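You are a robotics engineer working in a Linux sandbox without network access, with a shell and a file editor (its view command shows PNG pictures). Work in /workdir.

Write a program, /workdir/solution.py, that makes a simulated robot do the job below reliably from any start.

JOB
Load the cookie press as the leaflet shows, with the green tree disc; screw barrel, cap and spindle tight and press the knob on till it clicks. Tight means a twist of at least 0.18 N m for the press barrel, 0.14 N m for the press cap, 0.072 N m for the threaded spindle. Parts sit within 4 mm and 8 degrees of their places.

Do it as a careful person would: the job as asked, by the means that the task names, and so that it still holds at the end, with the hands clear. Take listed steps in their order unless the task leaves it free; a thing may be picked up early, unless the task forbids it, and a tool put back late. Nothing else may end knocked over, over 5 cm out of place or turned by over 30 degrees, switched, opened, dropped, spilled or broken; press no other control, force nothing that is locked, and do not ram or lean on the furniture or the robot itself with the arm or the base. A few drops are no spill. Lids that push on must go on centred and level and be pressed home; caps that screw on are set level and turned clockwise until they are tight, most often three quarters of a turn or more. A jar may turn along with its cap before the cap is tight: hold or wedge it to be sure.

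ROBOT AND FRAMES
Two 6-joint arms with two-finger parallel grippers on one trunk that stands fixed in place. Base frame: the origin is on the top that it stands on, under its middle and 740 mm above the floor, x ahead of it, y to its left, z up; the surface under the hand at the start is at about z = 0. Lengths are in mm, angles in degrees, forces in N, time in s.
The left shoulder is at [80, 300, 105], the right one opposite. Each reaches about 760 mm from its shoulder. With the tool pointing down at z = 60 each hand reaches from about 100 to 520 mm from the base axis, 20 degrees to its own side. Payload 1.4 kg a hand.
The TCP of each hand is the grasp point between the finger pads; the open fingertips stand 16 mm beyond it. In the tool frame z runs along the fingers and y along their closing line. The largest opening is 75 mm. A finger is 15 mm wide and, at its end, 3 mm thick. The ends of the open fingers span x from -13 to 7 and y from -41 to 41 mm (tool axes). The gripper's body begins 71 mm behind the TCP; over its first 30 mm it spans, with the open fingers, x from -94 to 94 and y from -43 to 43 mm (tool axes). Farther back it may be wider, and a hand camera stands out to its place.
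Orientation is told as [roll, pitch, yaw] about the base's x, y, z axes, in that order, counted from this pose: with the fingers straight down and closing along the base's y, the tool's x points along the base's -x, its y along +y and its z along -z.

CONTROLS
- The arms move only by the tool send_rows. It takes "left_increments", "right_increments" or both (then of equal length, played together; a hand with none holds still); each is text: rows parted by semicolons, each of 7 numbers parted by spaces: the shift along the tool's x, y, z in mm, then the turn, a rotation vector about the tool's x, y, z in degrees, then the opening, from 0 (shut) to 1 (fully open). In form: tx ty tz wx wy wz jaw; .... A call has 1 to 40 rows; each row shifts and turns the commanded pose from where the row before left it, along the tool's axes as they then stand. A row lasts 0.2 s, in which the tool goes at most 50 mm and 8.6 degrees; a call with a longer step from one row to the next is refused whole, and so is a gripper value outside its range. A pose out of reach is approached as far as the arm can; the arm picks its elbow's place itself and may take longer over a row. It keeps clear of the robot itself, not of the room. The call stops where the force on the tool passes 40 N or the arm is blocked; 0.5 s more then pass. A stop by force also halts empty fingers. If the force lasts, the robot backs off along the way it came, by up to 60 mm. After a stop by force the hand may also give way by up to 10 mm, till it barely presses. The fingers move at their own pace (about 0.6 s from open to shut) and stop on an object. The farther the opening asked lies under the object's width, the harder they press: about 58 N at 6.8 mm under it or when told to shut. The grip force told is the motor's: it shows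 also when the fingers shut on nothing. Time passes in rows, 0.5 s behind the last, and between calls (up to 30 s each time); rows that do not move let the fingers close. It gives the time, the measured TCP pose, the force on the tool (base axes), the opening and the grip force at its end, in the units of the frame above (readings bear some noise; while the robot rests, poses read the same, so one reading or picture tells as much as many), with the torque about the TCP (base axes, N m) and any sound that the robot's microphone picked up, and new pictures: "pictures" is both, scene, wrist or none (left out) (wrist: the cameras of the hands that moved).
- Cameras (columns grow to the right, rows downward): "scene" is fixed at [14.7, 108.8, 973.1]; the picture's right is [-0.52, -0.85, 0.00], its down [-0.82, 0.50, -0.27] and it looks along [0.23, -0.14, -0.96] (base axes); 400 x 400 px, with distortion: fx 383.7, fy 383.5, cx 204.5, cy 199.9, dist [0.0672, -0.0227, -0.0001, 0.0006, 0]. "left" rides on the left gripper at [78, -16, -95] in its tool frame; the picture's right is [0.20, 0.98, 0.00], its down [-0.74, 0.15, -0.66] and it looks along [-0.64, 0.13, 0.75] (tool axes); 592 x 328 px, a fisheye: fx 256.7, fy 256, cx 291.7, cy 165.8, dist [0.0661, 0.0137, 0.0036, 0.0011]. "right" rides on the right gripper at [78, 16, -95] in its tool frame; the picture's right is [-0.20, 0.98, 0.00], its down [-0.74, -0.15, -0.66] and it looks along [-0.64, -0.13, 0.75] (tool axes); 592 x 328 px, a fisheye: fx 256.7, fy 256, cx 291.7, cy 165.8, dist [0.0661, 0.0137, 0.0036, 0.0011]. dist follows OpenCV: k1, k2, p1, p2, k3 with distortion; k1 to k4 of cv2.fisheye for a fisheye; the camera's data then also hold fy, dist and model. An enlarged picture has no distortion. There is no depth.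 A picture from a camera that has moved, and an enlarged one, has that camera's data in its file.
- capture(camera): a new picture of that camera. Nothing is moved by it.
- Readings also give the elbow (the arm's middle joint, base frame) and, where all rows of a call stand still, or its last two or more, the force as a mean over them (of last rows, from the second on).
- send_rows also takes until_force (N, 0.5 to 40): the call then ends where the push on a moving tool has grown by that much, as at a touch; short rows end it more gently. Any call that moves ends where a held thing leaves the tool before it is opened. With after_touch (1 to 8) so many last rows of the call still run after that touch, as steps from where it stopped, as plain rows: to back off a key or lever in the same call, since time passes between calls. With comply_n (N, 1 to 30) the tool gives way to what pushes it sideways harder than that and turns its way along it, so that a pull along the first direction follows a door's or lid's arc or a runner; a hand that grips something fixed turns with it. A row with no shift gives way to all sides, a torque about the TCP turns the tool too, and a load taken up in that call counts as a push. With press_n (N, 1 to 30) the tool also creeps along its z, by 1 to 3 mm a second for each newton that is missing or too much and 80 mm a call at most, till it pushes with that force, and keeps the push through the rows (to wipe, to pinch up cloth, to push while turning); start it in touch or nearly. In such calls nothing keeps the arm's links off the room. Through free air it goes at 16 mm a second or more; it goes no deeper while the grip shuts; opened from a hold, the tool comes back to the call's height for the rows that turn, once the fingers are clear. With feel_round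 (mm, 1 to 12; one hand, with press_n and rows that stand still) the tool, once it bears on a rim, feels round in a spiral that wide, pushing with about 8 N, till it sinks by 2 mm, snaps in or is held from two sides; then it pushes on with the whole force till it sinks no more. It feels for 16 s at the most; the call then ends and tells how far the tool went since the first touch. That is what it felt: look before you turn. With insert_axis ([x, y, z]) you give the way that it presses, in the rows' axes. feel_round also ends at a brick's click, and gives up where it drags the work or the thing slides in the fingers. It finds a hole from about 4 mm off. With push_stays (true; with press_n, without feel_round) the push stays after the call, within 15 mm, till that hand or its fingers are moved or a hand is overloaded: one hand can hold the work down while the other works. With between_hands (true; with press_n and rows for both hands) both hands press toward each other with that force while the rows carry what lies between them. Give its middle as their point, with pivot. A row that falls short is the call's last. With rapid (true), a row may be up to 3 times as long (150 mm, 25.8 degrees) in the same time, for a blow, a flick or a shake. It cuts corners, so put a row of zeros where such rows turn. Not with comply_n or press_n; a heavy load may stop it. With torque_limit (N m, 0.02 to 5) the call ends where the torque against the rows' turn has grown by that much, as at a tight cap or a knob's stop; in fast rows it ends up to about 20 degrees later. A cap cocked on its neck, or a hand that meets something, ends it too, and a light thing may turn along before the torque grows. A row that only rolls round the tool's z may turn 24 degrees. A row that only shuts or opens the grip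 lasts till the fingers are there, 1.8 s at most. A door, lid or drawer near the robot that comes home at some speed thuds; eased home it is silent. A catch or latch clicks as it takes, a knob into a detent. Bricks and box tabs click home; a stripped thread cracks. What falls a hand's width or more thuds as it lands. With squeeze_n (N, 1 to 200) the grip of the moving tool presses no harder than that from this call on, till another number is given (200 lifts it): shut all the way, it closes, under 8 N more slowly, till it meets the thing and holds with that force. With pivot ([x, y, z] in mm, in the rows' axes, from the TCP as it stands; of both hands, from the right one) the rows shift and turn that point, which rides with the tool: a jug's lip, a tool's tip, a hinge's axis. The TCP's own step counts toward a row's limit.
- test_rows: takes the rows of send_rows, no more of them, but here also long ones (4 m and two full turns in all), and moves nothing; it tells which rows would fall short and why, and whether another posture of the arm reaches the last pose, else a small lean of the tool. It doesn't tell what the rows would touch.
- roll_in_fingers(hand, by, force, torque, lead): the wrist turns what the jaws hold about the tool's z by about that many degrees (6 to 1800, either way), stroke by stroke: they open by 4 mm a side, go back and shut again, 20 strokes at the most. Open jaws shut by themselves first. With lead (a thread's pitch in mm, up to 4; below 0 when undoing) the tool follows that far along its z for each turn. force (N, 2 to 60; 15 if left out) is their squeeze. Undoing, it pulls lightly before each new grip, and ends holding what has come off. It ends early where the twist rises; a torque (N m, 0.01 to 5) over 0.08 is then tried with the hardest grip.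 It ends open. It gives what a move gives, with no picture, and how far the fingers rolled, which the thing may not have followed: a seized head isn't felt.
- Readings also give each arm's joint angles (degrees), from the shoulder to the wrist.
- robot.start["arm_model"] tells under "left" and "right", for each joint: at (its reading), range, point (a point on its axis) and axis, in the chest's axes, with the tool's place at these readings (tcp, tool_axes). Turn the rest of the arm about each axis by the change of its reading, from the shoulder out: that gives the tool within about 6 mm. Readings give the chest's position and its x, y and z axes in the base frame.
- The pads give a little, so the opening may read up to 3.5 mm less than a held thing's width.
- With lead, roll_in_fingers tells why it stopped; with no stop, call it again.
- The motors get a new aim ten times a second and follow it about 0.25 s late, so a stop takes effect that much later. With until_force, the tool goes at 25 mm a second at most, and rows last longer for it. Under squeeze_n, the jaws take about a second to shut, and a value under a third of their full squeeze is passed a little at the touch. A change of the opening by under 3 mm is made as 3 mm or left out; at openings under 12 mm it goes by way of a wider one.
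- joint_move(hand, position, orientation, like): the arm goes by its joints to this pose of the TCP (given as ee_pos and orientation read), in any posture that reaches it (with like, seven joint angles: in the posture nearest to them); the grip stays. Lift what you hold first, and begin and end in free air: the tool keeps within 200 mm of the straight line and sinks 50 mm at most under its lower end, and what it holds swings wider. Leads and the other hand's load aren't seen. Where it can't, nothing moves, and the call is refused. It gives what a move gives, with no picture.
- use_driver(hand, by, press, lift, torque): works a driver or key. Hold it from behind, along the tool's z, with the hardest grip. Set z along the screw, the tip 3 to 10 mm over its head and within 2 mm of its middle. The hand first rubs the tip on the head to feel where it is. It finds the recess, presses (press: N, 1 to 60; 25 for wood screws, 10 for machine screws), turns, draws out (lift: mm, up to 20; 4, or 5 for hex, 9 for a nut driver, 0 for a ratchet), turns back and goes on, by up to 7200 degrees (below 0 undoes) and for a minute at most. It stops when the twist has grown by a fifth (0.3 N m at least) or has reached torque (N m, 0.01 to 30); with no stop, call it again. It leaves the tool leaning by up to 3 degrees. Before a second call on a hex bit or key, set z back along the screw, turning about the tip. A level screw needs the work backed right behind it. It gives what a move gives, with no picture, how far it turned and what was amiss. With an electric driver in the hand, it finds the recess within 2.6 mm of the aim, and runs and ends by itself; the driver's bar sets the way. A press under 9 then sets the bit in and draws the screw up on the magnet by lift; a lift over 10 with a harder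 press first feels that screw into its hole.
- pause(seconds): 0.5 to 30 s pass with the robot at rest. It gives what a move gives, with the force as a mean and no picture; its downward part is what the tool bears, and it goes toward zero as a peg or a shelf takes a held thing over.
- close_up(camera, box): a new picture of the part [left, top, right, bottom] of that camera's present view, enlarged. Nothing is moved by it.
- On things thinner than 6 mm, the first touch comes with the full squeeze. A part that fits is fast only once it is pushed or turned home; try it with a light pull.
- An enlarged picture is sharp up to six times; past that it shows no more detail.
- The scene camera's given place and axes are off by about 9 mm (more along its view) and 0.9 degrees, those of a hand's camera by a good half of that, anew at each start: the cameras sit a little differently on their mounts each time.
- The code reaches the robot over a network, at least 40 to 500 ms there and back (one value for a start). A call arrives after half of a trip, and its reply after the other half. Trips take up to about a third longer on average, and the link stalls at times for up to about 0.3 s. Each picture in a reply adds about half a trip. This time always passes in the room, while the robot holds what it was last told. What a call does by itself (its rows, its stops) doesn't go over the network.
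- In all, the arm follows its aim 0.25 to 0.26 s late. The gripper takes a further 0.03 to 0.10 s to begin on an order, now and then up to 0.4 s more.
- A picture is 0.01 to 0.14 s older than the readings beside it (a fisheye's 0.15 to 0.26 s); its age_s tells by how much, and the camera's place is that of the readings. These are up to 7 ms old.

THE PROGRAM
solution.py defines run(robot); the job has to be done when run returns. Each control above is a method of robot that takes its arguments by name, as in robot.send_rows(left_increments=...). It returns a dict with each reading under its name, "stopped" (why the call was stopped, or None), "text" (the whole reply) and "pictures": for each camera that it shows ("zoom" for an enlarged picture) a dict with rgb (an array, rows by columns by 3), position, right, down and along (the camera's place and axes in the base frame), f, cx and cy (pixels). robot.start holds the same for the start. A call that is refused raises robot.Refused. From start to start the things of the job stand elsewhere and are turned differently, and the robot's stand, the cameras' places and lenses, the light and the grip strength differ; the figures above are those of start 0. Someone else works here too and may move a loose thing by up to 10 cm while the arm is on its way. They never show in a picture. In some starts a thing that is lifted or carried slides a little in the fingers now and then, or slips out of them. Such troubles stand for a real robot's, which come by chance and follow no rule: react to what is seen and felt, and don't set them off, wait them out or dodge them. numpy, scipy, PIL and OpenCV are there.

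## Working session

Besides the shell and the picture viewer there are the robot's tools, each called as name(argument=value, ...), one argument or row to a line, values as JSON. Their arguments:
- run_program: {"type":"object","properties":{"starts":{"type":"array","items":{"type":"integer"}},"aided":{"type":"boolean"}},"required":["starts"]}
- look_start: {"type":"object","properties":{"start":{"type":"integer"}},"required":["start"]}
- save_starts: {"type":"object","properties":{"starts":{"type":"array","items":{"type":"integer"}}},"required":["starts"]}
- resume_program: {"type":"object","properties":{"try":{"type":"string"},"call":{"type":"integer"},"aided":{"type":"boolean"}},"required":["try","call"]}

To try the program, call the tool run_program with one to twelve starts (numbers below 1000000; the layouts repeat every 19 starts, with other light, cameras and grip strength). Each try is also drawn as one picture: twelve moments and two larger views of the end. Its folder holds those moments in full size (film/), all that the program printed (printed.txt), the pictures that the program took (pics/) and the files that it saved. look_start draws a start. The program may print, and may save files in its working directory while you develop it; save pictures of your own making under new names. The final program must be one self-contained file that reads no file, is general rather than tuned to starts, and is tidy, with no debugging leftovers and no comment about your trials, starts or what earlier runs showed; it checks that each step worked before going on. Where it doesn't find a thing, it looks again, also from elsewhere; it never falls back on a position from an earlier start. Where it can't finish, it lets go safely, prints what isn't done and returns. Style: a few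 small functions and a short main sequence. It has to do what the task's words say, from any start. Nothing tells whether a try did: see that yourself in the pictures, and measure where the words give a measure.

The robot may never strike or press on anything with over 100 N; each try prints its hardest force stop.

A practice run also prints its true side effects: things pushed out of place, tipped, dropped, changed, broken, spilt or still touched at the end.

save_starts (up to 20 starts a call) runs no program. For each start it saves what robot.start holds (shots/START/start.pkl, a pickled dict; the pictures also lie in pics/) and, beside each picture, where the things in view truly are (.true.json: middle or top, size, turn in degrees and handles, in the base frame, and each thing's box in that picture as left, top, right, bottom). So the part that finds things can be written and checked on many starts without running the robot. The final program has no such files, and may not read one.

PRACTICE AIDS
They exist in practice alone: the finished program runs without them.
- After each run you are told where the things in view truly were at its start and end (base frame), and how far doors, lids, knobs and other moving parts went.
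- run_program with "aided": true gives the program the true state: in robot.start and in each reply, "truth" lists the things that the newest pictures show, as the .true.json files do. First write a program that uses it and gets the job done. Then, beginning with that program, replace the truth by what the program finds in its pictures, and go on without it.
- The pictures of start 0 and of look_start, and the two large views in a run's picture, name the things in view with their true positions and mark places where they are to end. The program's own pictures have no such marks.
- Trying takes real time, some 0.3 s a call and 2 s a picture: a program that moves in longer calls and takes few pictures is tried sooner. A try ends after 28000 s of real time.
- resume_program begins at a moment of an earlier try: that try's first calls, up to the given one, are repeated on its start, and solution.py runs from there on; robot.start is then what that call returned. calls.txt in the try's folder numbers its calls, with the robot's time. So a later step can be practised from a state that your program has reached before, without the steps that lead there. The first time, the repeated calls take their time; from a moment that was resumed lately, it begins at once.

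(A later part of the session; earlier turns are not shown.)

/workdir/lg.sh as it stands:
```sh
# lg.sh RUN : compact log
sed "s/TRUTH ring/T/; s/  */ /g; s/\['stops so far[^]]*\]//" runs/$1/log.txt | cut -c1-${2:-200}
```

```bash
cd /workdir; sh lg.sh 025_start3 210 | sed -n '/BARREL/,/search/p' | head -90
```

```text
>> assemble 57 BARREL cpu 55
<< astray [96.7 28.9 90.1] | T [325. 91. 31.] t90 y163
<< vantage left score 15.8
<< vantage left score 17.5
 #58 140.1 l n27 [343.2, 166.2, 58.4] [-2.9, -50.6, -80.9] F [4.57, -0.08, 0.1] [0.1, 0.09, 0.09] w 74.8 0.1 
 fit f059_008_barrel [0.41, 0.41] at [314.6 39.6 32.1] moved [-2.1 3.4 1.7] tilt 91.0 by 1.9 | T [325. 91. 31.] t90 y163
<< rim_edge 21.8 0.53
<< rim_edge 21 0.30
<< tell_ends axis [ 0.37 0.93 -0.01] | T [325. 91. 31.] t90 y163
<< stance left score 15.5 pitch 63 aside False
<< stance left score 15.5 pitch 63 aside False
 #61 148.0 l n28 [333.1, 137.3, 78.3] [-12.1, 29.1, 63.5] F [-4.92, 0.73, -0.7] [-0.11, -0.05, -0.04] w 74.8 0.1 
 fit f062_009_barrel [0.27, 0.32] at [314.1 36.2 31. ] moved [-2. -4.3 -0.4] tilt 90.1 by 2.4 | T [325. 91. 31.] t90 y163
 #63 150.3 l n5 [329.8, 123.4, 59.7] [-11.7, 28.2, 66.2] F [5.64, 0.63, -0.81] [-0.08, 0.06, -0.06] w 60.7 0.0 
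 #64 152.2 l n6 [330.2, 109.9, 35.3] [-11.7, 28.4, 66.2] F [-0.08, 1.14, 2.53] [-0.05, 0.08, -0.07] w 60.7 0.1 
 #65 154.4 l n7 {'squeeze_n': 200} [330.2, 109.5, 35.2] [-11.6, 28.3, 66.3] F [0.64, 1.16, 1.84] [-0.01, 0.04, -0.07] w 46.6 50.1 
 #66 156.9 l n9 [331.4, 111.7, 84.7] [-11.2, 27.8, 66.7] F [-0.63, 0.26, -3.44] [-0.04, -0.07, 0.01] w 46.6 50.1 
 fit f067_010_barrel [0.42, 0.39] at [314.6 37.3 80.4] moved [-0.5 -0.3 -0.8] tilt 90.4 by 1.0 | T [324. 92. 80.] t89 y165
<< take left w 46.6 | T [324. 92. 80.] t89 y165
>> put_in 67 barrel
 #68 164.1 l n25 [259.9, -29.2, 105.5] [2.8, -61.2, -26.6] F [0.39, -2.64, 1.15] [0.06, 0.13, -0.01] w 46.6 49.3 
 fit f069_011_barrel [0.48, 0.48] at [260. -42.2 41. ] moved [ 0.3 -0.6 0. ] tilt 0.2 by 0.8 | T [-2. 2. 93.] t1 y157
 fit f069_012_ring [0.25, 0.25] at [259.3 -44.3 1.7] moved [-1.8 -1.9 1. ] tilt 0.1 by 0.1 | T [257. -38. 11.] t0 y-100
 #70 166.6 l n4 [257.8, -29.6, 96.5] [3.8, -60.6, -27.4] F [0.38, 1.44, 1.74] [0.14, 0.09, -0.07] w 46.6 50.0 
 #71 167.8 l n3 [259.2, -30.2, 95.9] [3.2, -60.8, -26.6] F [-0.09, 0.32, 2.95] [0.17, 0.01, -0.06] w 46.6 50.1 
 #72 169.1 l n3 [259.3, -30.8, 94.0] [3.3, -60.7, -26.7] F [-0.24, 1.1, 2.29] [0.15, 0.08, -0.03] w 46.6 50.4 
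 #73 170.3 l n3 [260.3, -31.0, 92.7] [2.3, -61.1, -25.7] F [-0.82, -0.3, 2.55] [0.08, 0.05, 0.0] w 46.6 49.6 
 #74 171.6 l n3 [259.0, -32.1, 90.3] [2.7, -61.0, -26.3] F [-0.17, 1.71, 1.85] [0.11, 0.06, -0.1] w 46.6 49.8 
 fit f075_013_barrel [0.47, 0.49] at [258. -45.2 25.5] moved [-0.3 -0. -0. ] tilt 0.6 by 0.5 | T [-3. -1. 78.] t1 y157
 fit f075_014_ring [0.49, 0.49] at [260.4 -44.9 1. ] moved [ 1.1 -0.5 -0.7] tilt 0.5 by 0.5 | T [257. -38. 11.] t0 y-100
<< astray [ 2.5 -0.5 0.6] | T [-3. -1. 78.] t1 y157
 #76 174.1 l n4 [260.4, -33.7, 100.6] [2.1, -62.0, -25.8] F [1.0, -0.26, -3.28] [-0.11, 0.07, -0.06] w 46.6 50.2 
 #77 175.4 l n3 [260.9, -28.8, 93.0] [4.2, -61.2, -27.4] F [-0.51, 0.14, 2.28] [0.01, 0.05, 0.01] w 46.6 50.1 
 #78 176.6 l n3 [262.1, -31.4, 93.6] [3.7, -61.5, -27.0] F [-2.25, 6.03, -1.46] [0.05, 0.06, 0.04] w 46.6 50.0 
 #79 177.9 l n3 [261.6, -32.3, 92.8] [2.5, -61.8, -25.9] F [-0.36, -0.12, 2.57] [0.13, 0.0, 0.02] w 46.6 49.8 
 #80 179.1 l n3 [261.5, -31.8, 90.3] [2.7, -61.7, -26.0] F [-0.64, 1.32, 1.95] [0.13, 0.04, -0.04] w 46.6 49.8 
 fit f081_015_barrel [0.51, 0.51] at [261.9 -44.6 25.3] moved [ 0.3 0.1 -0. ] tilt 0.7 by 0.6 | T [-1. -1. 78.] t1 y157
 fit f081_016_ring [0.5, 0.5] at [261.5 -44.3 0.8] moved [ 1.1 0.5 -0.2] tilt 0.5 by 0.5 | T [257. -38. 11.] t0 y-100
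<< astray [ 0.6 -0.4 0.7] | T [-1. -1. 78.] t1 y157
 #82 182.1 l n6 [260.1, -33.5, 81.9] [2.3, -61.9, -25.7] F [-0.39, 1.45, 4.89] [0.21, 0.27, -0.1] w 46.6 50.3 
 fit f083_017_barrel [0.49, 0.48] at [257.4 -45.6 16.2] moved [-2.2 0.8 -1.1] tilt 0.9 by 1.7 | T [-1. 0. 70.] t1 y157
<< astray [ 4.5 -2. 0.9] | T [-1. 0. 70.] t1 y157
 #84 184.5 l n6 [261.3, -31.9, 99.3] [2.4, -61.8, -25.6] F [0.51, 0.0, -5.62] [-0.08, -0.08, 0.03] w 46.6 50.0 
 fit f085_018_barrel [0.38, 0.38] at [263.4 -45.5 36.6] moved [ 5.1 -1.8 3. ] tilt 0.9 by 0.4 | T [-1. 0. 86.] t1 y157
 fit f085_019_ring FAILED [0.18, 0.19] at [261.6 -44.1 0.8] moved [0. 0. 0.] tilt 0.0 by 0.0 | T [257. -39. 28.] t1 y-100
 #86 186.8 l n3 [257.6, -30.7, 94.6] [2.4, -62.2, -26.3] F [1.66, -6.17, -1.39] [0.02, 0.11, -0.04] w 46.6 50.2 
 #87 188.1 l n3 [258.3, -29.4, 92.5] [3.3, -62.5, -26.8] F [0.31, 0.67, 1.66] [0.04, 0.12, -0.05] w 46.6 49.1 
 #88 189.4 l n3 [258.2, -30.4, 90.5] [2.4, -62.9, -26.0] F [0.24, -0.57, 0.96] [0.05, 0.14, -0.05] w 46.6 50.3 
 #89 190.6 l n3 [259.4, -30.9, 90.0] [2.7, -63.0, -26.2] F [-0.51, 1.06, 1.71] [0.02, 0.14, -0.03] w 46.6 50.0 
 #90 191.9 l n3 [259.0, -30.3, 88.3] [2.6, -62.8, -26.0] F [-0.4, 0.18, 2.12] [0.13, 0.1, -0.06] w 46.6 50.1 
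 fit f091_020_barrel [0.41, 0.4] at [262.1 -44.1 25.3] moved [-0. 0.1 0. ] tilt 0.1 by 0.1 | T [-2. 0. 76.] t2 y157
 fit f091_021_ring [0.35, 0.41] at [260.5 -44. 6.8] moved [-1.3 0.3 6. ] tilt 1.3 by 1.3 | T [256. -37. 17.] t2 y-101
<< astray [ 2. -6.4 0.1] | T [-2. 0. 76.] t2 y157
 #92 194.7 l n5 [257.5, -31.5, 102.7] [1.5, -63.0, -25.2] F [1.77, -0.04, -5.82] [-0.04, 0.01, -0.1] w 46.6 50.2 
 #93 196.0 l n3 [256.2, -28.6, 97.8] [3.2, -62.8, -26.8] F [0.92, -0.97, 1.34] [0.06, 0.12, -0.05] w 46.6 49.8 
 #94 197.3 l n3 [258.5, -29.1, 98.4] [3.5, -62.9, -27.0] F [-1.51, 5.47, -2.1] [0.02, 0.12, -0.03] w 46.6 49.9 
 #95 198.5 l n3 [256.7, -29.5, 95.1] [2.8, -63.0, -26.3] F [0.04, 0.68, 2.08] [0.14, 0.11, -0.12] w 46.6 49.6 
 #96 199.8 l n3 [258.2, -29.4, 93.4] [2.3, -62.9, -25.5] F [-1.02, 1.48, 1.24] [0.13, -0.02, 0.02] w 46.6 49.7 
 fit f097_022_barrel [0.41, 0.41] at [260.8 -43.1 30.5] moved [-0. -0.1 -0. ] tilt 0.4 by 0.4 | T [-3. 0. 81.] t2 y157
 fit f097_023_ring [0.39, 0.39] at [259.3 -43. 11.7] moved [-0.9 0.8 4.9] tilt 0.5 by 0.5 | T [255. -37. 22.] t2 y-100
<< astray [ 1.6 -6.1 0.4] | T [-3. 0. 81.] t2 y157
 #98 202.4 l n5 [256.9, -30.0, 109.0] [0.4, -63.5, -23.9] F [1.39, -0.16, -5.78] [-0.05, 0.05, -0.1] w 46.6 50.0 
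 #99 203.7 l n3 [256.3, -27.7, 103.3] [3.4, -63.1, -27.2] F [0.47, 0.17, 1.73] [0.03, 0.15, -0.06] w 46.6 49.8 
 #100 204.9 l n3 [255.8, -28.5, 101.9] [2.8, -63.3, -26.6] F [0.33, 0.43, 2.23] [0.12, 0.05, -0.12] w 46.6 49.5 
 #101 206.2 l n3 [256.6, -29.3, 99.7] [2.1, -63.4, -25.5] F [0.56, 0.38, 2.29] [0.1, 0.13, -0.11] w 46.6 50.0 
 #102 207.4 l n3 [257.3, -28.6, 97.8] [3.1, -63.3, -26.6] F [-1.11, 1.09, 0.95] [0.06, 0.02, 0.1] w 46.6 50.2 
 fit f103_024_barrel [0.42, 0.42] at [260.7 -42.4 35.5] moved [ 0.1 0. -0.1] tilt 0.6 by 0.6 | T [-3. 1. 86.] t3 y157
 fit f103_025_ring [0.36, 0.31] at [259.9 -42.3 15.9] moved [0.6 0.5 4.3] tilt 0.3 by 0.3 | T [255. -36. 27.] t3 y-101
<< astray [ 0.9 -5.4 0.6] | T [-3. 1. 86.] t3 y157
 #104 210.4 l n6 [257.2, -29.0, 89.2] [3.2, -63.3, -26.7] F [-0.87, 0.13, 2.09] [0.06, -0.01, 0.09] w 46.6 50.1 
 fit f105_026_barrel [0.46, 0.44] at [255.6 -41.2 24.5] moved [-4. 1.4 -2.2] tilt 1.0 by 1.5 | T [-3. 0. 77.] t3 y157
<< astray [ 4.4 -8.9 1. ] | T [-3. 0. 77.] t3 y157
 #106 212.9 l n6 [257.9, -30.8, 108.7] [2.3, -63.7, -25.9] F [0.47, -0.62, -5.88] [-0.15, -0.03, 0.07] w 46.6 49.7 
 fit f107_027_barrel [0.4, 0.4] at [261.6 -45.4 46.4] moved [ 4.1 -1.4 2.3] tilt 1.1 by 1.7 | T [-3. 1. 96.] t3 y157
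 fit f107_028_ring [0.16, 0.36] at [269.6 -45.9 24.9] moved [ 9.7 -3.6 9. ] tilt 0.8 by 0.8 | T [256. -39. 37.] t3 y-101
 #108 215.8 l n6 [267.3, -33.5, 122.2] [2.3, -63.2, -26.0] F [-1.6, 5.57, -3.77] [-0.14, -0.03, 0.09] w 46.6 49.7 
 #109 217.1 l n3 [266.0, -32.1, 118.5] [3.0, -62.5, -26.7] F [-0.55, 0.56, 0.71] [-0.04, -0.12, 0.01] w 46.6 49.6 
 #110 218.4 l n3 [265.8, -30.9, 114.2] [3.2, -62.0, -26.6] F [-1.48, 0.25, 1.92] [0.14, -0.03, 0.03] w 46.6 50.0 
 #111 219.6 l n3 [266.6, -31.1, 113.2] [2.8, -62.7, -26.8] F [0.55, -6.42, -0.82] [0.07, 0.03, 0.04] w 46.6 49.8 
 #112 220.9 l n3 [266.4, -31.8, 112.9] [2.3, -62.8, -26.2] F [0.03, 0.26, 1.31] [0.11, 0.06, -0.08] w 46.6 50.2 
 fit f113_029_barrel [0.4, 0.41] at [269.7 -45.8 50.4] moved [-0. 0.1 -0. ] tilt 0.4 by 0.1 | T [ -2. 0. 101.] t2 y157
 fit f113_030_ring [0.34, 0.38] at [267.9 -45.4 31.8] moved [-1.6 0.4 6.9] tilt 1.2 by 1.2 | T [263. -39. 42.] t2 y-101
<< astray [ 2.2 -6.5 0.4] | T [ -2. 0. 101.] t2 y157
 #114 223.6 l n5 [265.0, -31.9, 128.6] [1.6, -63.0, -25.1] F [1.64, -0.04, -5.56] [-0.08, 0.03, -0.11] w 46.6 50.2 
 #115 224.8 l n3 [265.3, -29.4, 123.6] [3.6, -62.6, -27.2] F [-1.05, 0.44, 1.47] [0.1, 0.02, 0.1] w 46.6 50.3 
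 #116 226.1 l n3 [263.6, -33.1, 121.9] [2.2, -62.4, -25.9] F [-0.59, 5.27, -2.14] [0.15, 0.01, -0.03] w 46.6 50.3 
 #117 227.3 l n3 [264.6, -30.5, 120.4] [2.6, -62.5, -26.2] F [0.54, -6.05, -0.8] [0.08, 0.05, 0.01] w 46.6 49.8 
 #118 228.6 l n3 [264.2, -31.1, 118.4] [3.1, -62.5, -27.0] F [-0.7, 0.17, 2.08] [0.12, -0.01, 0.09] w 46.6 49.8 
 fit f119_031_barrel [0.4, 0.42] at [267.3 -44.4 55.9] moved [-0. -0.1 -0.1] tilt 0.3 by 0.2 | T [ -2. 0. 106.] t2 y157
 fit f119_032_ring [0.34, 0.38] at [265.7 -44.1 37.4] moved [-2. 1.1 5.6] tilt 0.9 by 0.9 | T [261. -38. 48.] t2 y-101
```

```bash
cd /workdir && for s in 0 6; do echo == $s; sh lg.sh 025_start$s 190 | sed -n '/BARREL/,/!!/p' | grep -v "^ #" | head -42; done
```

```text
== 0
>> assemble 69 BARREL cpu 60
<< astray [205.1 18. 89.9] | T [382. 75. 24.] t90 y2
<< vantage left score 9.1
<< vantage left score 14.6
 fit f071_012_barrel [0.4, 0.4] at [389.9 13.3 21.7] moved [ 3.4 -2. 1.2] tilt 89.8 by 0.5 | T [382. 75. 24.] t90 y2
<< rim_edge 21.8 0.18
<< rim_edge 21 0.41
<< tell_ends axis [-0.02 -1. -0. ] | T [382. 75. 24.] t90 y2
<< stance left score 1.8 pitch 63 aside False
<< stance left score 4.0 pitch 80 aside True
 fit f074_013_barrel [0.37, 0.38] at [385.1 119.6 27.7] moved [-0.7 0.6 2.7] tilt 92.8 by 4.9 | T [382. 75. 24.] t90 y2
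 fit f080_014_barrel [0.36, 0.38] at [389.6 119. 75.2] moved [ 3.9 0.1 -0.8] tilt 92.3 by 0.6 | T [385. 74. 72.] t90 y1
<< take left w 46.1 | T [385. 74. 72.] t90 y1
>> lay_aside 80 barrel
<< stance left score 15.5 pitch 63 aside False
 fit f090_015_barrel [0.11, 0.34] at [274.5 -36.5 26.7] moved [11.1 -9.6 -3.2] tilt 90.8 by 1.1 | T [307. 4. 24.] t90 y131
<< stance left score 14.0 pitch -65 aside False
 fit f092_016_barrel [0.39, 0.41] at [272.6 -38.1 24.7] moved [-1.6 -2. -2.1] tilt 91.0 by 0.6 | T [307. 4. 24.] t90 y131
 fit f099_017_barrel [0.4, 0.41] at [272.8 -37.8 75.7] moved [ 0.1 -1.8 0.8] tilt 90.7 by 0.6 | T [306. 5. 74.] t90 y132
<< take left w 46.1 | T [306. 5. 74.] t90 y132
>> put_in 99 barrel
<< vantage left score 19.0
 fit f101_018_barrel [0.38, 0.38] at [123. -99.4 100.3] moved [0.4 1.1 1.2] tilt 95.5 by 1.1 | T [159. -65. 90.] t93 y129
 fit f101_019_ring [0.38, 0.38] at [192.8 -50.9 3.9] moved [ 0.1 -0.2 1.3] tilt 0.4 by 0.4 | T [188. -46. 11.] t0 y-93
 fit f109_020_barrel [0.29, 0.32] at [195.5 -49.7 25.9] moved [ 2.3 1.6 -3.6] tilt 0.5 by 0.3 | T [-4. -1. 74.] t4 y-81
 fit f109_021_ring [0.32, 0.24] at [193.2 -51.4 2.4] moved [ 0.3 -0.6 -1.5] tilt 0.3 by 0.3 | T [188. -46. 11.] t0 y-93
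<< astray [ 2.7 -1.6 0.5] | T [-4. -1. 74.] t4 y-81
 fit f115_022_barrel [0.28, 0.27] at [195. -50.8 26.6] moved [-0.1 0.4 0. ] tilt 0.5 by 0.5 | T [-4. -3. 75.] t3 y-81
 fit f115_023_ring [0.29, 0.14] at [192.4 -51.4 2.9] moved [-0.9 -0. 0.5] tilt 0.3 by 0.3 | T [188. -46. 11.] t0 y-93
<< astray [ 2.6 -1.3 0.5] | T [-4. -3. 75.] t3 y-81
 fit f121_024_barrel [0.28, 0.29] at [193.9 -49.7 26. ] moved [ 1. 0.4 -0.6] tilt 0.7 by 1.4 | T [-5. -3. 74.] t4 y-80
 fit f121_025_ring [0.32, 0.09] at [192.6 -51.8 2.7] moved [ 0.2 -0.5 -0.2] tilt 0.3 by 0.3 | T [187. -46. 11.] t0 y-93
<< astray [ 2.4 -1.8 0.7] | T [-5. -3. 74.] t4 y-80
 fit f127_026_barrel [0.3, 0.3] at [194.9 -49.9 28.3] moved [1.2 0.6 1. ] tilt 0.9 by 0.9 | T [-5. -4. 76.] t5 y-80
 fit f127_027_ring [0.32, 0.11] at [191.8 -51.4 2.5] moved [-0.9 0.4 -0.2] tilt 0.2 by 0.2 | T [187. -46. 11.] t0 y-93
<< astray [3.3 0.8 0.9] | T [-5. -4. 76.] t5 y-80
 fit f129_028_barrel [0.29, 0.3] at [194. -52.9 25.6] moved [0.2 0.2 0. ] tilt 0.5 by 0.4 | T [-5. -5. 74.] t7 y-80
<< astray [2.6 5.7 0.5] | T [-5. -5. 74.] t7 y-80
 fit f131_029_barrel [0.29, 0.27] at [198.1 -51.4 42.1] moved [1.4 0.9 0.9] tilt 1.3 by 1.2 | T [-3. -5. 89.] t6 y-80
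 fit f131_030_ring [0.23, 0.24] at [190.7 -53. 1.5] moved [-1.2 -1.6 -1. ] tilt 0.3 by 0.3 | T [186. -47. 11.] t0 y-94
 fit f137_031_barrel [0.29, 0.29] at [195. -51.7 28.5] moved [1.3 1.4 1.1] tilt 1.3 by 1.4 | T [-8. -7. 75.] t7 y-80
 fit f137_032_ring [0.23, 0.19] at [188.7 -53.1 -0.3] moved [-2. -0.2 -1.8] tilt 0.1 by 0.1 | T [186. -47. 11.] t0 y-94
== 6
>> assemble 56 BARREL cpu 49
<< astray [137.7 29.7 89.8] | T [291. 148. 31.] t90 y149
<< vantage left score 18.5
<< vantage left score 15.7
 fit f058_008_barrel [0.24, 0.24] at [335.1 191.5 30.2] moved [-4.3 7.6 0. ] tilt 89.5 by 4.0 | T [291. 148. 31.] t90 y149
<< rim_edge 21.8 0.49
<< rim_edge 21 0.35
<< tell_ends axis [-0.58 -0.82 0.02] | T [291. 148. 31.] t90 y149
<< stance left score 15.5 pitch 63 aside False
<< stance left score 15.5 pitch 63 aside False
 fit f061_009_barrel [0.33, 0.33] at [324.8 193.7 33.1] moved [-6.2 0.9 1.5] tilt 90.8 by 4.7 | T [291. 148. 31.] t90 y149
<< stance left score 15.5 pitch 63 aside False
 fit f063_010_barrel [0.34, 0.33] at [324.1 192.7 33.3] moved [-0.9 -0.9 0.1] tilt 90.9 by 0.2 | T [291. 148. 31.] t90 y149
 fit f072_011_barrel [0.44, 0.44] at [323.7 192.2 82.2] moved [ 0.9 0.9 -0.6] tilt 90.0 by 0.6 | T [290. 147. 81.] t89 y149
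<< take left w 46.1 | T [290. 147. 81.] t89 y149
>> put_in 72 barrel
 fit f074_012_barrel [0.4, 0.4] at [265.5 -39.5 41.4] moved [-0.6 -0.2 -0.2] tilt 0.6 by 0.2 | T [-2. 3. 92.] t2 y-171
 fit f074_013_ring [0.32, 0.32] at [267.8 -44.9 2.1] moved [-0.6 -3.9 1.3] tilt 0.4 by 0.4 | T [263. -42. 11.] t0 y-66
 fit f080_014_barrel [0.4, 0.41] at [268.2 -46.8 28.7] moved [ 0.3 -0.3 0.1] tilt 0.7 by 0.5 | T [-1. -3. 80.] t1 y-171
 fit f080_015_ring [0.43, 0.43] at [267.7 -44.2 1.5] moved [-0.1 0.6 -0.7] tilt 0.4 by 0.4 | T [263. -42. 11.] t0 y-66
<< astray [2.8 2.3 0.7] | T [-1. -3. 80.] t1 y-171
 fit f086_016_barrel [0.42, 0.42] at [266. -44.9 27.5] moved [ 0. -0. 0.1] tilt 0.5 by 0.4 | T [-3. -2. 79.] t1 y-171
 fit f086_017_ring [0.45, 0.46] at [268.7 -43.3 1.7] moved [0.9 0.9 0.2] tilt 0.3 by 0.3 | T [263. -42. 11.] t0 y-66
<< astray [3.3 0.9 0.5] | T [-3. -2. 79.] t1 y-171
 fit f092_018_barrel [0.43, 0.43] at [268.9 -44.5 26.6] moved [0.2 0.1 0. ] tilt 0.7 by 0.6 | T [ 0. -1. 78.] t1 y-171
 fit f092_019_ring [0.45, 0.45] at [267.7 -44. 1.6] moved [-1.1 -0.8 -0. ] tilt 0.4 by 0.4 | T [263. -42. 11.] t0 y-66
<< astray [1.3 0. 0.7] | T [ 0. -1. 78.] t1 y-171
 fit f098_020_barrel [0.44, 0.44] at [266.7 -43.1 26.7] moved [-0. -0.1 0. ] tilt 0.3 by 0.2 | T [-2. 0. 78.] t1 y-171
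 fit f098_021_ring [0.46, 0.47] at [268.4 -43.5 1.7] moved [0.7 0.4 0.1] tilt 0.3 by 0.3 | T [263. -42. 11.] t0 y-66
<< astray [ 1.8 -0.1 0.3] | T [-2. 0. 78.] t1 y-171
 fit f100_022_barrel [0.38, 0.38] at [263.1 -42. 17. ] moved [-2.5 1. -1.3] tilt 1.7 by 1.8 | T [-1. 0. 70.] t1 y-171
<< astray [ 5.6 -2.2 1.7] | T [-1. 0. 70.] t1 y-171
 fit f102_023_barrel [0.32, 0.33] at [267.2 -42.9 37. ] moved [ 5. -2.2 3.3] tilt 3.4 by 1.7 | T [-1. -1. 85.] t1 y-171
 fit f102_024_ring [0.16, 0.38] at [268.8 -42.7 18.3] moved [ 0.3 0.8 16.5] tilt 0.3 by 0.3 | T [262. -41. 27.] t1 y-66
 fit f108_025_barrel [0.36, 0.36] at [268.2 -43. 43.9] moved [-0.2 -0. -0.1] tilt 0.3 by 0.4 | T [-4. 1. 93.] t4 y-171
 fit f108_026_ring [0.35, 0.39] at [273.8 -43.3 23.6] moved [ 5. -0.4 5.3] tilt 1.1 by 1.1 | T [263. -42. 35.] t4 y-67
<< astray [ 5.4 -4.7 0.3] | T [-4. 1. 93.] t4 y-171
 fit f114_027_barrel [0.36, 0.36] at [271.9 -42.7 49.1] moved [0.1 0.1 0.1] tilt 0.8 by 0.4 | T [-3. 1. 98.] t3 y-171
 fit f114_028_ring [0.34, 0.37] at [278.9 -44. 27.4] moved [ 5.3 -1. 3.8] tilt 0.3 by 0.3 | T [266. -42. 40.] t3 y-67
<< astray [ 7.1 -3.3 0.8] | T [-3. 1. 98.] t3 y-171
 fit f120_029_barrel [0.36, 0.36] at [279.3 -44.9 52. ] moved [ 0.1 -0.1 -0. ] tilt 0.7 by 0.8 | T [ -4. 1. 101.] t4 y-171
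 fit f120_030_ring [0.35, 0.35] at [285.9 -46.1 30.1] moved [ 7. -2.1 2.7] tilt 0.3 by 0.3 | T [273. -44. 43.] t4 y-67
```

```bash
cd /workdir && sh lg.sh 025_start10 190 | sed -n '/CAP/,/search/p' | head -100
```

```text
>> assemble 279 CAP cpu 107
<< stance right score 15.7 pitch 12 aside False
 #280 524.7 r n14 [341.5, -235.7, 74.5] [-0.2, -13.5, 36.3] F [-1.65, 0.12, 1.75] [0.05, 0.09, -0.07] w 75.0 0.1 
 fit f281_068_cap [0.61, 0.61] at [ 339.9 -242.4 10.8] moved [-0.1 -0.6 1.4] tilt 0.5 by 1.0 | T [ 348. -233. 21.] t0 y38
 #282 526.7 r n4 [342.7, -233.0, 58.0] [-0.5, -14.7, 36.3] F [-0.41, -0.98, 2.7] [-0.06, 0.08, 0.05] w 71.0 0.1 
 #283 527.9 r n3 [343.2, -234.9, 57.6] [-0.3, -14.7, 35.9] F [-0.85, 0.28, 1.86] [-0.08, 0.06, -0.01] w 71.0 0.0 
 #284 529.7 r n6 [347.7, -230.8, 31.7] [-0.3, -14.8, 36.1] F [-0.3, -1.09, 2.86] [-0.11, 0.01, 0.05] w 71.0 0.0 
 #285 530.9 r n3 [347.4, -231.8, 30.3] [-0.4, -14.6, 36.1] F [-1.16, -0.72, 2.13] [0.05, 0.11, 0.04] w 71.0 0.1 
 #286 533.1 r n7 {'squeeze_n': 200} [347.3, -231.6, 30.2] [-0.4, -14.6, 36.0] F [-2.83, -1.2, 3.43] [0.12, 0.08, 0.08] w 55.0 54.1 
 #287 535.5 r n9 [347.0, -232.4, 79.9] [-0.7, -14.8, 36.1] F [0.61, -0.42, -4.07] [0.07, -0.06, 0.05] w 55.0 53.7 
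 fit f288_069_cap [0.66, 0.66] at [ 340.2 -242.8 60.5] moved [ 0.4 0.1 -0.4] tilt 0.2 by 0.2 | T [ 348. -234. 70.] t0 y38
<< take right w 55.0 | T [ 348. -234. 70.] t0 y38
>> put_in 288 cap
 #289 539.8 r n11 [242.4, -91.0, 163.2] [0.6, -15.1, 42.0] F [3.77, 4.07, 2.23] [-0.01, -0.11, 0.09] w 55.0 54.0 
 fit f290_070_cap [0.7, 0.7] at [ 243.1 -104.5 143.4] moved [ 0.1 0.1 -0.1] tilt 0.3 by 0.2 | T [ 1. -2. 152.] t1 y45
 fit f290_071_ring [0.4, 0.45] at [ 239.4 -102.9 9.3] moved [-3.6 1.3 3.5] tilt 0.9 by 0.9 | T [246. -98. 11.] t0 y-86
 #291 543.1 r n4 [239.0, -92.8, 156.7] [0.5, -14.9, 42.0] F [3.96, 3.47, 2.96] [-0.04, 0.08, 0.08] w 55.0 54.1 
 #292 544.3 r n3 [237.4, -90.5, 154.4] [0.7, -14.6, 41.8] F [0.81, -0.85, 2.08] [-0.1, 0.05, 0.09] w 55.0 54.0 
 #293 545.5 r n3 [238.1, -91.2, 153.5] [0.7, -14.7, 41.8] F [1.14, 1.8, 2.22] [-0.07, 0.03, -0.06] w 55.0 54.0 
 #294 546.7 r n3 [240.5, -92.6, 151.2] [0.7, -14.7, 41.7] F [-0.08, 1.23, 2.12] [-0.1, 0.01, -0.07] w 55.0 53.6 
 #295 547.9 r n3 [239.2, -90.5, 150.0] [0.7, -14.8, 42.3] F [1.98, 1.17, 2.5] [-0.03, 0.05, -0.09] w 55.0 53.9 
 fit f296_072_cap [0.66, 0.66] at [ 239.9 -103.7 130.2] moved [ 0.1 0. -0.1] tilt 0.1 by 0.1 | T [ -2. -2. 139.] t1 y45
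 fit f296_073_ring [0.41, 0.41] at [ 239.2 -103.5 9.7] moved [-0.8 1. 0.4] tilt 0.5 by 0.5 | T [246. -98. 11.] t0 y-86
<< astray [0.7 0.5 0.1] | T [ -2. -2. 139.] t1 y45
 #297 551.4 r n6 [237.3, -91.6, 140.3] [0.6, -14.8, 42.4] F [1.94, 2.27, 8.85] [-0.04, 0.03, -0.05] w 55.0 54.0 
 fit f298_074_cap [0.66, 0.66] at [ 238.4 -104.7 120.7] moved [-0.2 -0.1 0.2] tilt 2.2 by 2.2 | T [ -4. -3. 130.] t2 y45
<< astray [1.3 0.5 2.2] | T [ -4. -3. 130.] t2 y45
 #299 553.7 r n4 [238.8, -91.2, 139.1] [0.8, -15.1, 42.3] F [0.23, 0.67, 3.51] [-0.11, 0.0, -0.1] w 67.0 0.0 
 #300 555.5 r n6 [235.7, -94.2, 167.9] [0.7, -15.3, 42.4] F [1.07, 1.35, -2.07] [0.01, -0.07, -0.09] w 67.0 0.1 
<< vantage right score 19.3
 #301 558.2 r n8 [223.7, -154.5, 153.6] [25.8, -20.4, 27.8] F [3.17, 1.2, 2.52] [-0.11, 0.08, -0.08] w 75.0 0.0 
 fit f302_075_ring [0.35, 0.35] at [ 240.6 -104.5 9.1] moved [ 1.1 -0.3 -0.6] tilt 0.6 by 0.6 | T [246. -98. 11.] t0 y-86
 fit f302_076_cap [0.22, 0.24] at [ 240.4 -103.3 119.4] moved [-0.6 2.4 -0.1] tilt 1.6 by 1.6 | T [ -7. -4. 124.] t23 y46
<< astray [ 2.3 -0.1 1.6] | T [ -7. -4. 124.] t23 y46
<< best_turner right pitch 12 span 150
 #303 564.8 r n18 [246.6, -97.5, 171.7] [-2.6, -12.5, 123.7] F [-3.45, -3.24, -3.99] [0.09, -0.02, -0.04] w 75.0 0.2 
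 fit f304_077_cap [0.28, 0.29] at [ 237.3 -106.9 119.2] moved [-3.8 -1.4 -0.3] tilt 0.2 by 0.2 | T [ -7. -4. 124.] t23 y46
 fit f304_078_ring [0.39, 0.38] at [ 243.3 -105.7 7.8] moved [ 5.9 1.1 -1.3] tilt 0.1 by 0.1 | T [246. -98. 11.] t0 y-86
 #305 568.8 r n8 [238.8, -92.8, 137.1] [-2.8, -12.3, 123.7] F [3.66, 2.67, 2.51] [-0.01, 0.08, 0.09] w 71.0 0.1 
 #306 570.0 r n3 [238.3, -94.1, 137.1] [-2.7, -12.5, 123.5] F [3.59, 3.58, 2.08] [0.03, -0.08, 0.07] w 71.0 0.1 
 #307 571.4 r n3 {'squeeze_n': 200} [239.1, -94.3, 137.6] [-3.0, -12.5, 123.5] F [0.83, 1.03, 1.35] [0.04, -0.09, 0.01] w 55.4 54.3 
 #308 572.8 r n4 [238.2, -94.1, 135.5] [-2.5, -12.6, 123.4] F [-1.1, -0.5, 15.7] [-0.13, 0.09, 0.02] w 55.4 53.7 
 #309 574.2 r n4 [237.9, -97.6, 135.0] [-1.8, -12.5, 100.6] F [-0.8, -1.5, 16.6] [-0.12, 0.3, 0.24] w 55.4 53.9 
 #310 575.6 r n4 [233.7, -102.2, 134.0] [-1.0, -12.0, 75.4] F [-1.1, -2.1, 17.3] [-0.14, 0.36, 0.21] w 55.4 54.2 
 #311 577.1 r n4 [228.9, -105.8, 133.3] [-0.5, -11.1, 50.3] F [0.0, -1.1, 20.7] [0.07, 0.3, 0.23] w 55.5 53.9 
 #312 578.5 r n4 [223.4, -106.0, 131.8] [-0.2, -9.5, 25.6] F [-3.6, -2.2, 20.4] [0.19, 0.31, 0.32] w 55.6 54.0 
 #313 579.9 r n4 [219.3, -100.2, 131.8] [0.1, -8.7, 0.6] F [-3.5, -0.8, 18.7] [0.28, 0.21, 0.23] w 55.6 54.2 
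 #314 581.3 r n4 [220.7, -91.8, 132.3] [0.8, -8.2, -24.6] F [-5.3, -1.3, 14.4] [0.31, 0.21, 0.24] w 55.6 54.5 
 #315 582.7 r n4 [228.0, -92.4, 135.9] [1.7, -10.4, -27.0] F [-2.7, 0.5, 2.4] [-0.01, 0.24, 0.03] w 55.5 53.8 
<< stroke 150 deg [0.24 0.21 0.23 0.32 0.23 0.24] F [-2.7 0.5 2.4] | T [ 220. -105. 13.] t5 y140
 #316 584.1 r n3 [236.7, -93.3, 135.6] [2.3, -13.0, -27.5] F [-1.64, -0.59, -0.66] [-0.03, 0.09, 0.07] w 71.5 0.1 ['heard: thud']
 #317 590.5 r n29 [226.4, -95.9, 136.5] [-2.0, -12.6, 123.3] F [-0.03, -0.25, -0.24] [-0.01, -0.05, -0.05] w 71.5 0.3 
 fit f318_079_cap FAILED [0.16, 0.22] at [ 225.8 -107.6 118. ] moved [0. 0. 0.] tilt 0.0 by 0.0 | T [ 106. -159. 13.] t180 y-16
!! cap: the press is not where it should be
>> withdraw 318 left
>> withdraw 318 right
 #319 593.2 r n6 [226.4, -96.0, 136.4] [-2.0, -12.6, 123.4] F [2.35, 2.46, 2.19] [-0.05, 0.03, -0.07] w 71.5 0.7 
 #320 594.6 r n4 [226.7, -95.9, 136.3] [-2.0, -12.6, 123.4] F [-1.71, -2.02, -1.84] [-0.06, -0.05, -0.05] w 74.5 0.1 
 #321 596.4 r n6 [230.4, -100.0, 165.4] [-2.5, -12.7, 123.5] F [-2.84, -0.77, -3.22] [0.03, -0.06, -0.06] w 74.5 0.0 
>> search 321 press
```

```bash
cd /workdir && sh lg.sh 025_start0 170 | sed -n '/fit f101_019/,/fit f115_023/p'; cd runs; python ../mont.py ../tmp/m.png 4 0.65 025_start0/f101_018* 025_start0/f109_020* 025_start0/f109_021* 025_start0/f129_028* 025_start10/f290_071* 025_start10/f296_073* 025_start10/f302_075* 025_start10/f302_076*
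```

```text
 fit f101_019_ring [0.38, 0.38] at [192.8 -50.9 3.9] moved [ 0.1 -0.2 1.3] tilt 0.4 by 0.4 | T [188. -46. 11.] t0 y-93
 #102 246.7 l n34 [194.0, -43.9, 117.3] [7.0, 64.1, 49.2] F [-0.33, -0.18, 1.77] [0.11, -0.06, -0.07] w 46.1 58.4 
 #103 248.3 l n3 [193.2, -44.6, 118.7] [7.1, 64.4, 49.7] F [4.73, -1.33, -1.74] [0.11, -0.07, -0.06] w 45.9 57.5 
 #104 249.9 l n4 [193.2, -45.3, 109.6] [7.4, 64.6, 50.0] F [-0.7, 0.64, 1.46] [0.11, -0.06, -0.06] w 45.9 58.4 
 #105 251.4 l n3 [193.5, -45.3, 109.1] [6.9, 64.7, 49.3] F [-6.07, 2.46, -0.05] [0.12, -0.05, 0.0] w 45.9 57.9 
 #106 252.8 l n3 [194.0, -45.2, 106.5] [7.5, 64.7, 49.8] F [-2.89, 0.84, 1.06] [0.17, -0.04, -0.01] w 45.9 57.9 
 #107 254.2 l n3 [193.2, -44.2, 104.5] [6.3, 65.2, 48.6] F [-0.18, -0.2, 1.49] [0.09, -0.06, -0.02] w 45.9 58.0 
 #108 255.6 l n3 [192.9, -45.0, 104.0] [7.6, 65.3, 50.1] F [-0.07, 0.44, 1.49] [-0.01, 0.02, -0.02] w 45.9 57.9 
 fit f109_020_barrel [0.29, 0.32] at [195.5 -49.7 25.9] moved [ 2.3 1.6 -3.6] tilt 0.5 by 0.3 | T [-4. -1. 74.] t4 y-81
 fit f109_021_ring [0.32, 0.24] at [193.2 -51.4 2.4] moved [ 0.3 -0.6 -1.5] tilt 0.3 by 0.3 | T [188. -46. 11.] t0 y-93
<< astray [ 2.7 -1.6 0.5] | T [-4. -1. 74.] t4 y-81
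 #110 258.7 l n5 [191.7, -47.5, 114.0] [8.5, 65.2, 51.4] F [1.39, 0.54, -4.51] [-0.13, -0.03, -0.02] w 45.9 57.9 
 #111 260.2 l n3 [191.0, -47.9, 113.0] [7.5, 65.1, 50.2] F [-2.05, 1.41, 0.05] [0.01, 0.14, 0.04] w 45.9 58.0 
 #112 261.6 l n3 [191.6, -47.2, 109.0] [7.9, 65.1, 50.7] F [-0.76, -0.17, 1.95] [-0.01, 0.11, 0.0] w 45.9 57.9 
 #113 263.1 l n3 [191.6, -47.2, 106.8] [7.9, 65.1, 50.7] F [-0.16, -0.22, 1.72] [-0.03, 0.12, 0.04] w 45.9 58.0 
 #114 264.6 l n3 [191.5, -47.6, 104.4] [7.1, 64.6, 49.7] F [-3.47, 1.5, 1.03] [-0.05, 0.05, -0.01] w 45.9 57.9 
 fit f115_022_barrel [0.28, 0.27] at [195. -50.8 26.6] moved [-0.1 0.4 0. ] tilt 0.5 by 0.5 | T [-4. -3. 75.] t3 y-81
 fit f115_023_ring [0.29, 0.14] at [192.4 -51.4 2.9] moved [-0.9 -0. 0.5] tilt 0.3 by 0.3 | T [188. -46. 11.] t0 y-93
```

View /workdir/tmp/m.png

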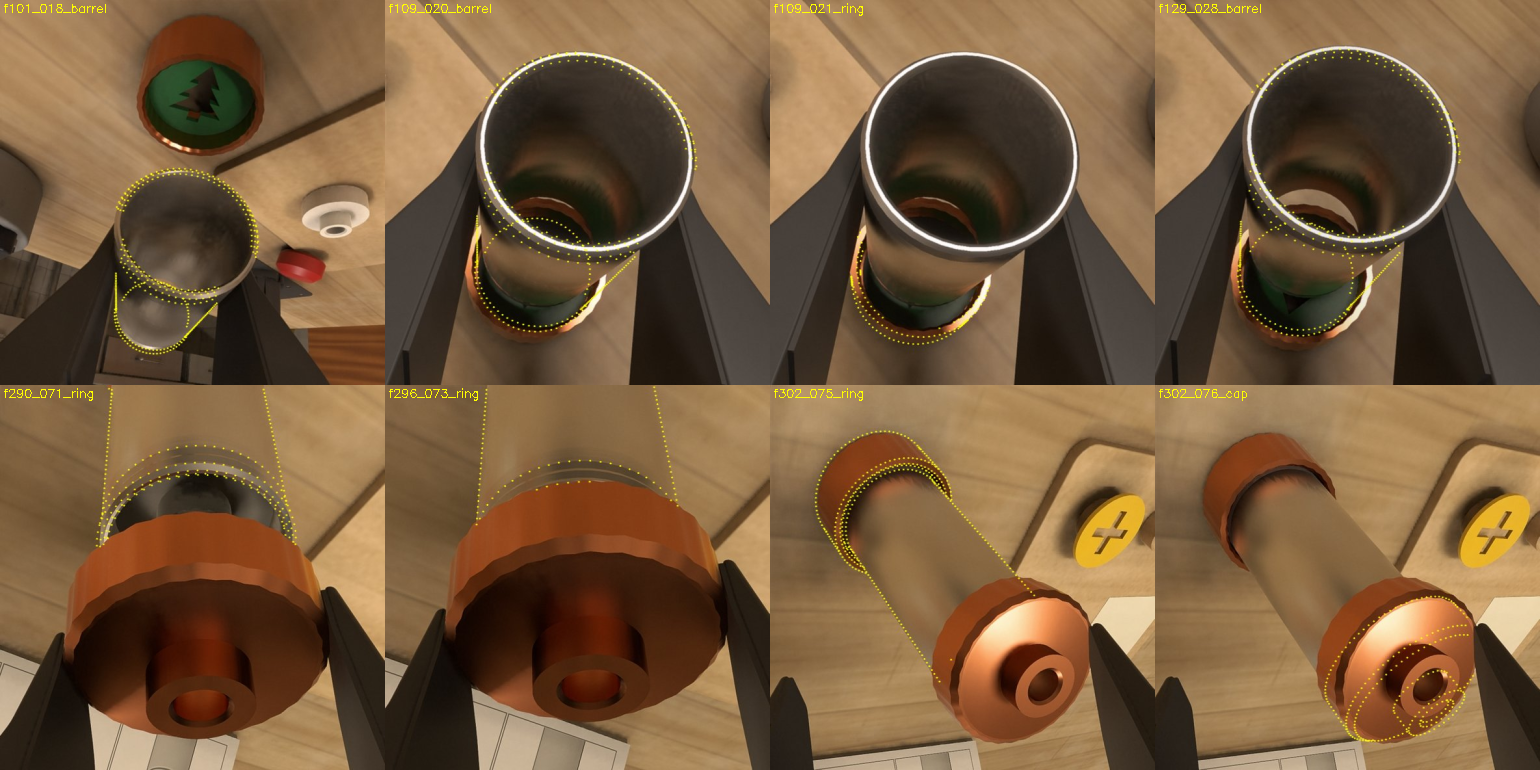

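```bash
cd /workdir && for s in 1 5; do echo == $s; sh lg.sh 025_start$s 170 | sed -n '/CAP/,/search\|SPINDLE/p' | grep -v "^ #" | head -36; done; echo == 7;  sh lg.sh 025_start7 170 | sed -n '/BARREL/,/put_in/p' | grep -v "^ #" | head -36
```

```text
== 1
>> assemble 265 CAP cpu 106
<< stance right score 16.0 pitch 12 aside False
 fit f267_073_cap [0.63, 0.63] at [ 345.7 -213.4 6.7] moved [-0.6 0.5 0.9] tilt 0.3 by 1.2 | T [ 349. -204. 21.] t0 y95
 fit f274_074_cap [0.65, 0.64] at [ 346.6 -213.1 56.8] moved [ 0.4 -0.6 0.7] tilt 0.2 by 0.1 | T [ 350. -204. 70.] t0 y95
<< take right w 54.3 | T [ 350. -204. 70.] t0 y95
>> put_in 274 cap
 fit f276_075_cap [0.69, 0.69] at [ 235.4 -157.2 139.2] moved [ 0.1 0.1 -0.1] tilt 0.4 by 0.0 | T [ -1. 1. 152.] t1 y124
 fit f276_076_ring [0.43, 0.44] at [ 234.1 -158. 3.2] moved [-1.5 0.7 -0.7] tilt 0.3 by 0.3 | T [ 237. -154. 11.] t0 y-126
 fit f282_077_cap [0.65, 0.65] at [ 233.9 -158.1 123.5] moved [-0. -0. 0.] tilt 0.2 by 0.0 | T [ -2. 0. 136.] t1 y125
 fit f282_078_ring [0.4, 0.41] at [ 232.8 -159.2 5.8] moved [-1.6 -0.9 2.6] tilt 0.4 by 0.4 | T [ 237. -154. 11.] t0 y-126
<< astray [ 1.9 -2.3 0.2] | T [ -2. 0. 136.] t1 y125
 fit f288_079_cap [0.66, 0.65] at [ 233.1 -159.3 126.5] moved [ 0. 0. -0.] tilt 0.3 by 0.1 | T [ -3. -1. 139.] t1 y124
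 fit f288_080_ring [0.39, 0.38] at [ 232.6 -159.8 7.1] moved [-0.6 0.1 1.3] tilt 0.5 by 0.5 | T [ 237. -154. 11.] t0 y-126
<< astray [ 1.3 -0.5 0.3] | T [ -3. -1. 139.] t1 y124
 fit f294_081_cap [0.66, 0.65] at [ 232.7 -160.6 126.1] moved [-0. -0.1 -0. ] tilt 0.3 by 0.1 | T [ -3. -3. 139.] t1 y125
 fit f294_082_ring [0.38, 0.39] at [ 232.8 -158.5 9.1] moved [-0.5 1.9 2. ] tilt 0.3 by 0.3 | T [ 237. -154. 11.] t0 y-126
<< astray [ 1.5 -3. 0.3] | T [ -3. -3. 139.] t1 y125
 fit f300_083_cap [0.67, 0.67] at [ 232.7 -158.1 128.2] moved [ 0. 0. -0.] tilt 0.3 by 0.2 | T [ -4. 0. 141.] t1 y124
 fit f300_084_ring [0.4, 0.4] at [ 232.8 -159.1 11.9] moved [-0. -0. 2.9] tilt 0.4 by 0.4 | T [ 237. -154. 11.] t0 y-126
<< astray [ 1.7 -3.8 0.3] | T [ -4. 0. 141.] t1 y124
 fit f302_085_cap [0.67, 0.67] at [ 232.6 -158.7 117.9] moved [-0.1 -0. 0.1] tilt 0.1 by 0.1 | T [ -4. 0. 130.] t1 y125
<< astray [ 1.2 -4.5 0.1] | T [ -4. 0. 130.] t1 y125
<< vantage right score 18.9
 fit f306_086_ring [0.34, 0.36] at [ 231.2 -159.1 8.1] moved [-1.8 0.7 -3.8] tilt 0.3 by 0.3 | T [ 237. -154. 11.] t0 y-126
 fit f306_087_cap [0.66, 0.65] at [ 233.3 -157.8 115.4] moved [-0.4 2.7 -3.5] tilt 11.9 by 11.9 | T [ -6. 2. 126.] t13 y123
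<< astray [ 3. -3.2 11.9] | T [ -6. 2. 126.] t13 y123
!! cap: the cap sits -3 mm high, 3 mm aside and 12 degrees askew
>> withdraw 306 left
>> withdraw 306 right
<< stance right score 16.0 pitch 12 aside False
 fit f309_088_cap [0.62, 0.62] at [ 233.4 -157.5 114.9] moved [-0.1 0.4 -0.6] tilt 12.6 by 0.7 | T [ -6. 2. 126.] t13 y123
 fit f317_089_cap [0.66, 0.67] at [ 234.9 -158.6 164.5] moved [ 0.6 -0.2 -0.4] tilt 12.8 by 0.2 | T [ -6. 1. 177.] t13 y124
<< take right w 54.3 | T [ -6. 1. 177.] t13 y124
>> put_in 317 cap
 fit f319_090_cap [0.68, 0.68] at [ 231.2 -159.1 146.8] moved [-0. -0.1 0.1] tilt 0.5 by 0.1 | T [ -6. 0. 159.] t1 y124
 fit f319_091_ring [0.44, 0.44] at [ 232.2 -158.9 6.5] moved [ 1.2 0.8 -1.7] tilt 0.6 by 0.6 | T [ 237. -154. 11.] t0 y-126
== 5
>> assemble 235 CAP cpu 80
<< stance right score 16.0 pitch 12 aside False
 fit f237_056_cap [0.64, 0.64] at [273.7 -67.3 10.5] moved [0.3 2.2 0.3] tilt 0.5 by 1.1 | T [287. -64. 21.] t0 y91
 fit f244_057_cap [0.65, 0.66] at [272.9 -64.7 62.3] moved [ 0.3 -0.2 -0.6] tilt 0.7 by 0.3 | T [286. -62. 73.] t0 y90
<< take right w 54.3 | T [286. -62. 73.] t0 y90
>> put_in 244 cap
 fit f246_058_cap [0.66, 0.66] at [193.6 25.8 142.7] moved [ 0.2 0.2 -0.2] tilt 0.4 by 0.3 | T [ -2. 0. 152.] t1 y174
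 fit f246_059_ring [0.47, 0.46] at [192. 23.6 7.9] moved [-2.9 -1.1 2.7] tilt 0.8 by 0.8 | T [205. 27. 11.] t0 y-117
 fit f252_060_cap [0.67, 0.67] at [193.5 23.5 127.3] moved [-0.1 -0.1 0.1] tilt 0.1 by 0.1 | T [ -2. -2. 137.] t1 y174
 fit f252_061_ring [0.45, 0.47] at [191.7 22.8 8.9] moved [-1.8 -0.4 1. ] tilt 0.7 by 0.7 | T [205. 27. 11.] t0 y-117
<< astray [ 1.3 -1.5 0.1] | T [ -2. -2. 137.] t1 y174
 fit f258_062_cap [0.67, 0.67] at [192.4 23.2 128.4] moved [ 0. 0. -0.1] tilt 0.2 by 0.1 | T [ -3. -2. 138.] t1 y175
 fit f258_063_ring [0.46, 0.46] at [192. 23.1 13.4] moved [-0.8 0.8 4.5] tilt 0.6 by 0.6 | T [205. 27. 11.] t0 y-117
<< astray [ 1. -5. 0.2] | T [ -3. -2. 138.] t1 y175
 fit f264_064_cap [0.67, 0.67] at [193.5 22.8 132.9] moved [-0.1 -0. 0.1] tilt 0.3 by 0.0 | T [ -2. -2. 143.] t1 y174
 fit f264_065_ring [0.47, 0.46] at [192.4 23. 16.6] moved [-0.7 0.2 3.2] tilt 0.7 by 0.7 | T [205. 27. 11.] t0 y-117
<< astray [ 0.3 -3.7 0.3] | T [ -2. -2. 143.] t1 y174
 fit f266_066_cap [0.67, 0.67] at [193.4 22.7 122.8] moved [-0.1 -0.1 0.1] tilt 0.3 by 0.1 | T [ -2. -2. 132.] t1 y175
<< astray [ 0.4 -4.3 0.3] | T [ -2. -2. 132.] t1 y175
<< vantage right score 19.1
 fit f270_067_ring [0.3, 0.34] at [192.9 23.2 8.6] moved [-0.6 0.6 -8.1] tilt 1.0 by 1.0 | T [205. 27. 11.] t0 y-117
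 fit f270_068_cap [0.58, 0.59] at [194.3 24.1 117.2] moved [-2.5 -1. -2.1] tilt 10.7 by 10.7 | T [ -4. -3. 126.] t12 y174
<< astray [ 1. -1.9 10.7] | T [ -4. -3. 126.] t12 y174
!! cap: the cap sits -2 mm high, 1 mm aside and 11 degrees askew
>> withdraw 270 left
>> withdraw 270 right
<< stance right score 16.0 pitch 12 aside False
 fit f273_069_cap [0.66, 0.66] at [194. 24.5 117.1] moved [-0.5 0.4 -0.1] tilt 11.5 by 0.9 | T [ -4. -3. 126.] t12 y174
 fit f280_070_cap [0.67, 0.67] at [193.6 25. 165.6] moved [ 1.3 0.2 -0.2] tilt 11.2 by 0.1 | T [ -4. -3. 175.] t12 y174
<< take right w 54.9 | T [ -4. -3. 175.] t12 y174
>> put_in 280 cap
 fit f282_071_cap [0.67, 0.67] at [194.1 23.5 144.9] moved [ 0. 0. -0.] tilt 0.2 by 0.0 | T [ -2. -1. 155.] t1 y-144
 fit f282_072_ring [0.46, 0.47] at [192.8 23.7 8.3] moved [-2.2 0.2 -0.3] tilt 0.6 by 0.6 | T [205. 27. 11.] t0 y-117
 fit f288_073_cap [0.67, 0.67] at [195.4 25.9 130.2] moved [-0. -0.1 0.1] tilt 0.4 by 0.1 | T [ -1. 1. 140.] t1 y-144
 fit f288_074_ring [0.43, 0.43] at [193.1 23.1 8.1] moved [-0.6 0. -0.2] tilt 0.5 by 0.5 | T [205. 27. 11.] t0 y-117
<< astray [3.6 2.1 0.4] | T [ -1. 1. 140.] t1 y-144
== 7
>> assemble 61 BARREL cpu 58
<< astray [154.1 34.4 98. ] | T [381. 41. 31.] t98 y95
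<< vantage left score 19.1
<< vantage left score -25.3
 fit f063_010_barrel [0.41, 0.41] at [432.2 54. 24.5] moved [ 1.8 -1. 1.9] tilt 81.6 by 0.6 | T [381. 41. 31.] t98 y95
<< rim_edge 21.8 0.28
<< rim_edge 21 0.64
<< tell_ends axis [ 0.93 0.32 -0.16] | T [381. 41. 31.] t98 y95
<< stance none score 0 pitch - aside False
<< stance left score 15.5 pitch 100 aside True
 fit f066_011_barrel [0.38, 0.38] at [333.9 21.4 38.9] moved [-0.1 -0.1 -0. ] tilt 98.6 by 1.0 | T [381. 41. 31.] t98 y95
 fit f071_012_barrel [0.45, 0.46] at [333.8 21.8 88.8] moved [ 0.2 -0.3 -0.4] tilt 98.1 by 0.3 | T [381. 41. 81.] t98 y95
<< take left w 46.2 | T [381. 41. 81.] t98 y95
>> lay_aside 71 barrel
<< stance left score 14.0 pitch -65 aside False
 fit f081_013_barrel [0.4, 0.4] at [407.1 288.9 24.1] moved [ 7. -4. -2.3] tilt 90.1 by 4.5 | T [399. 241. 23.] t90 y-5
 fit f088_014_barrel [0.4, 0.4] at [407.3 292.6 76.5] moved [1. 2.7 0.1] tilt 91.4 by 1.4 | T [397. 242. 74.] t90 y-5
<< take left w 46.5 | T [397. 242. 74.] t90 y-5
>> put_in 88 barrel
```

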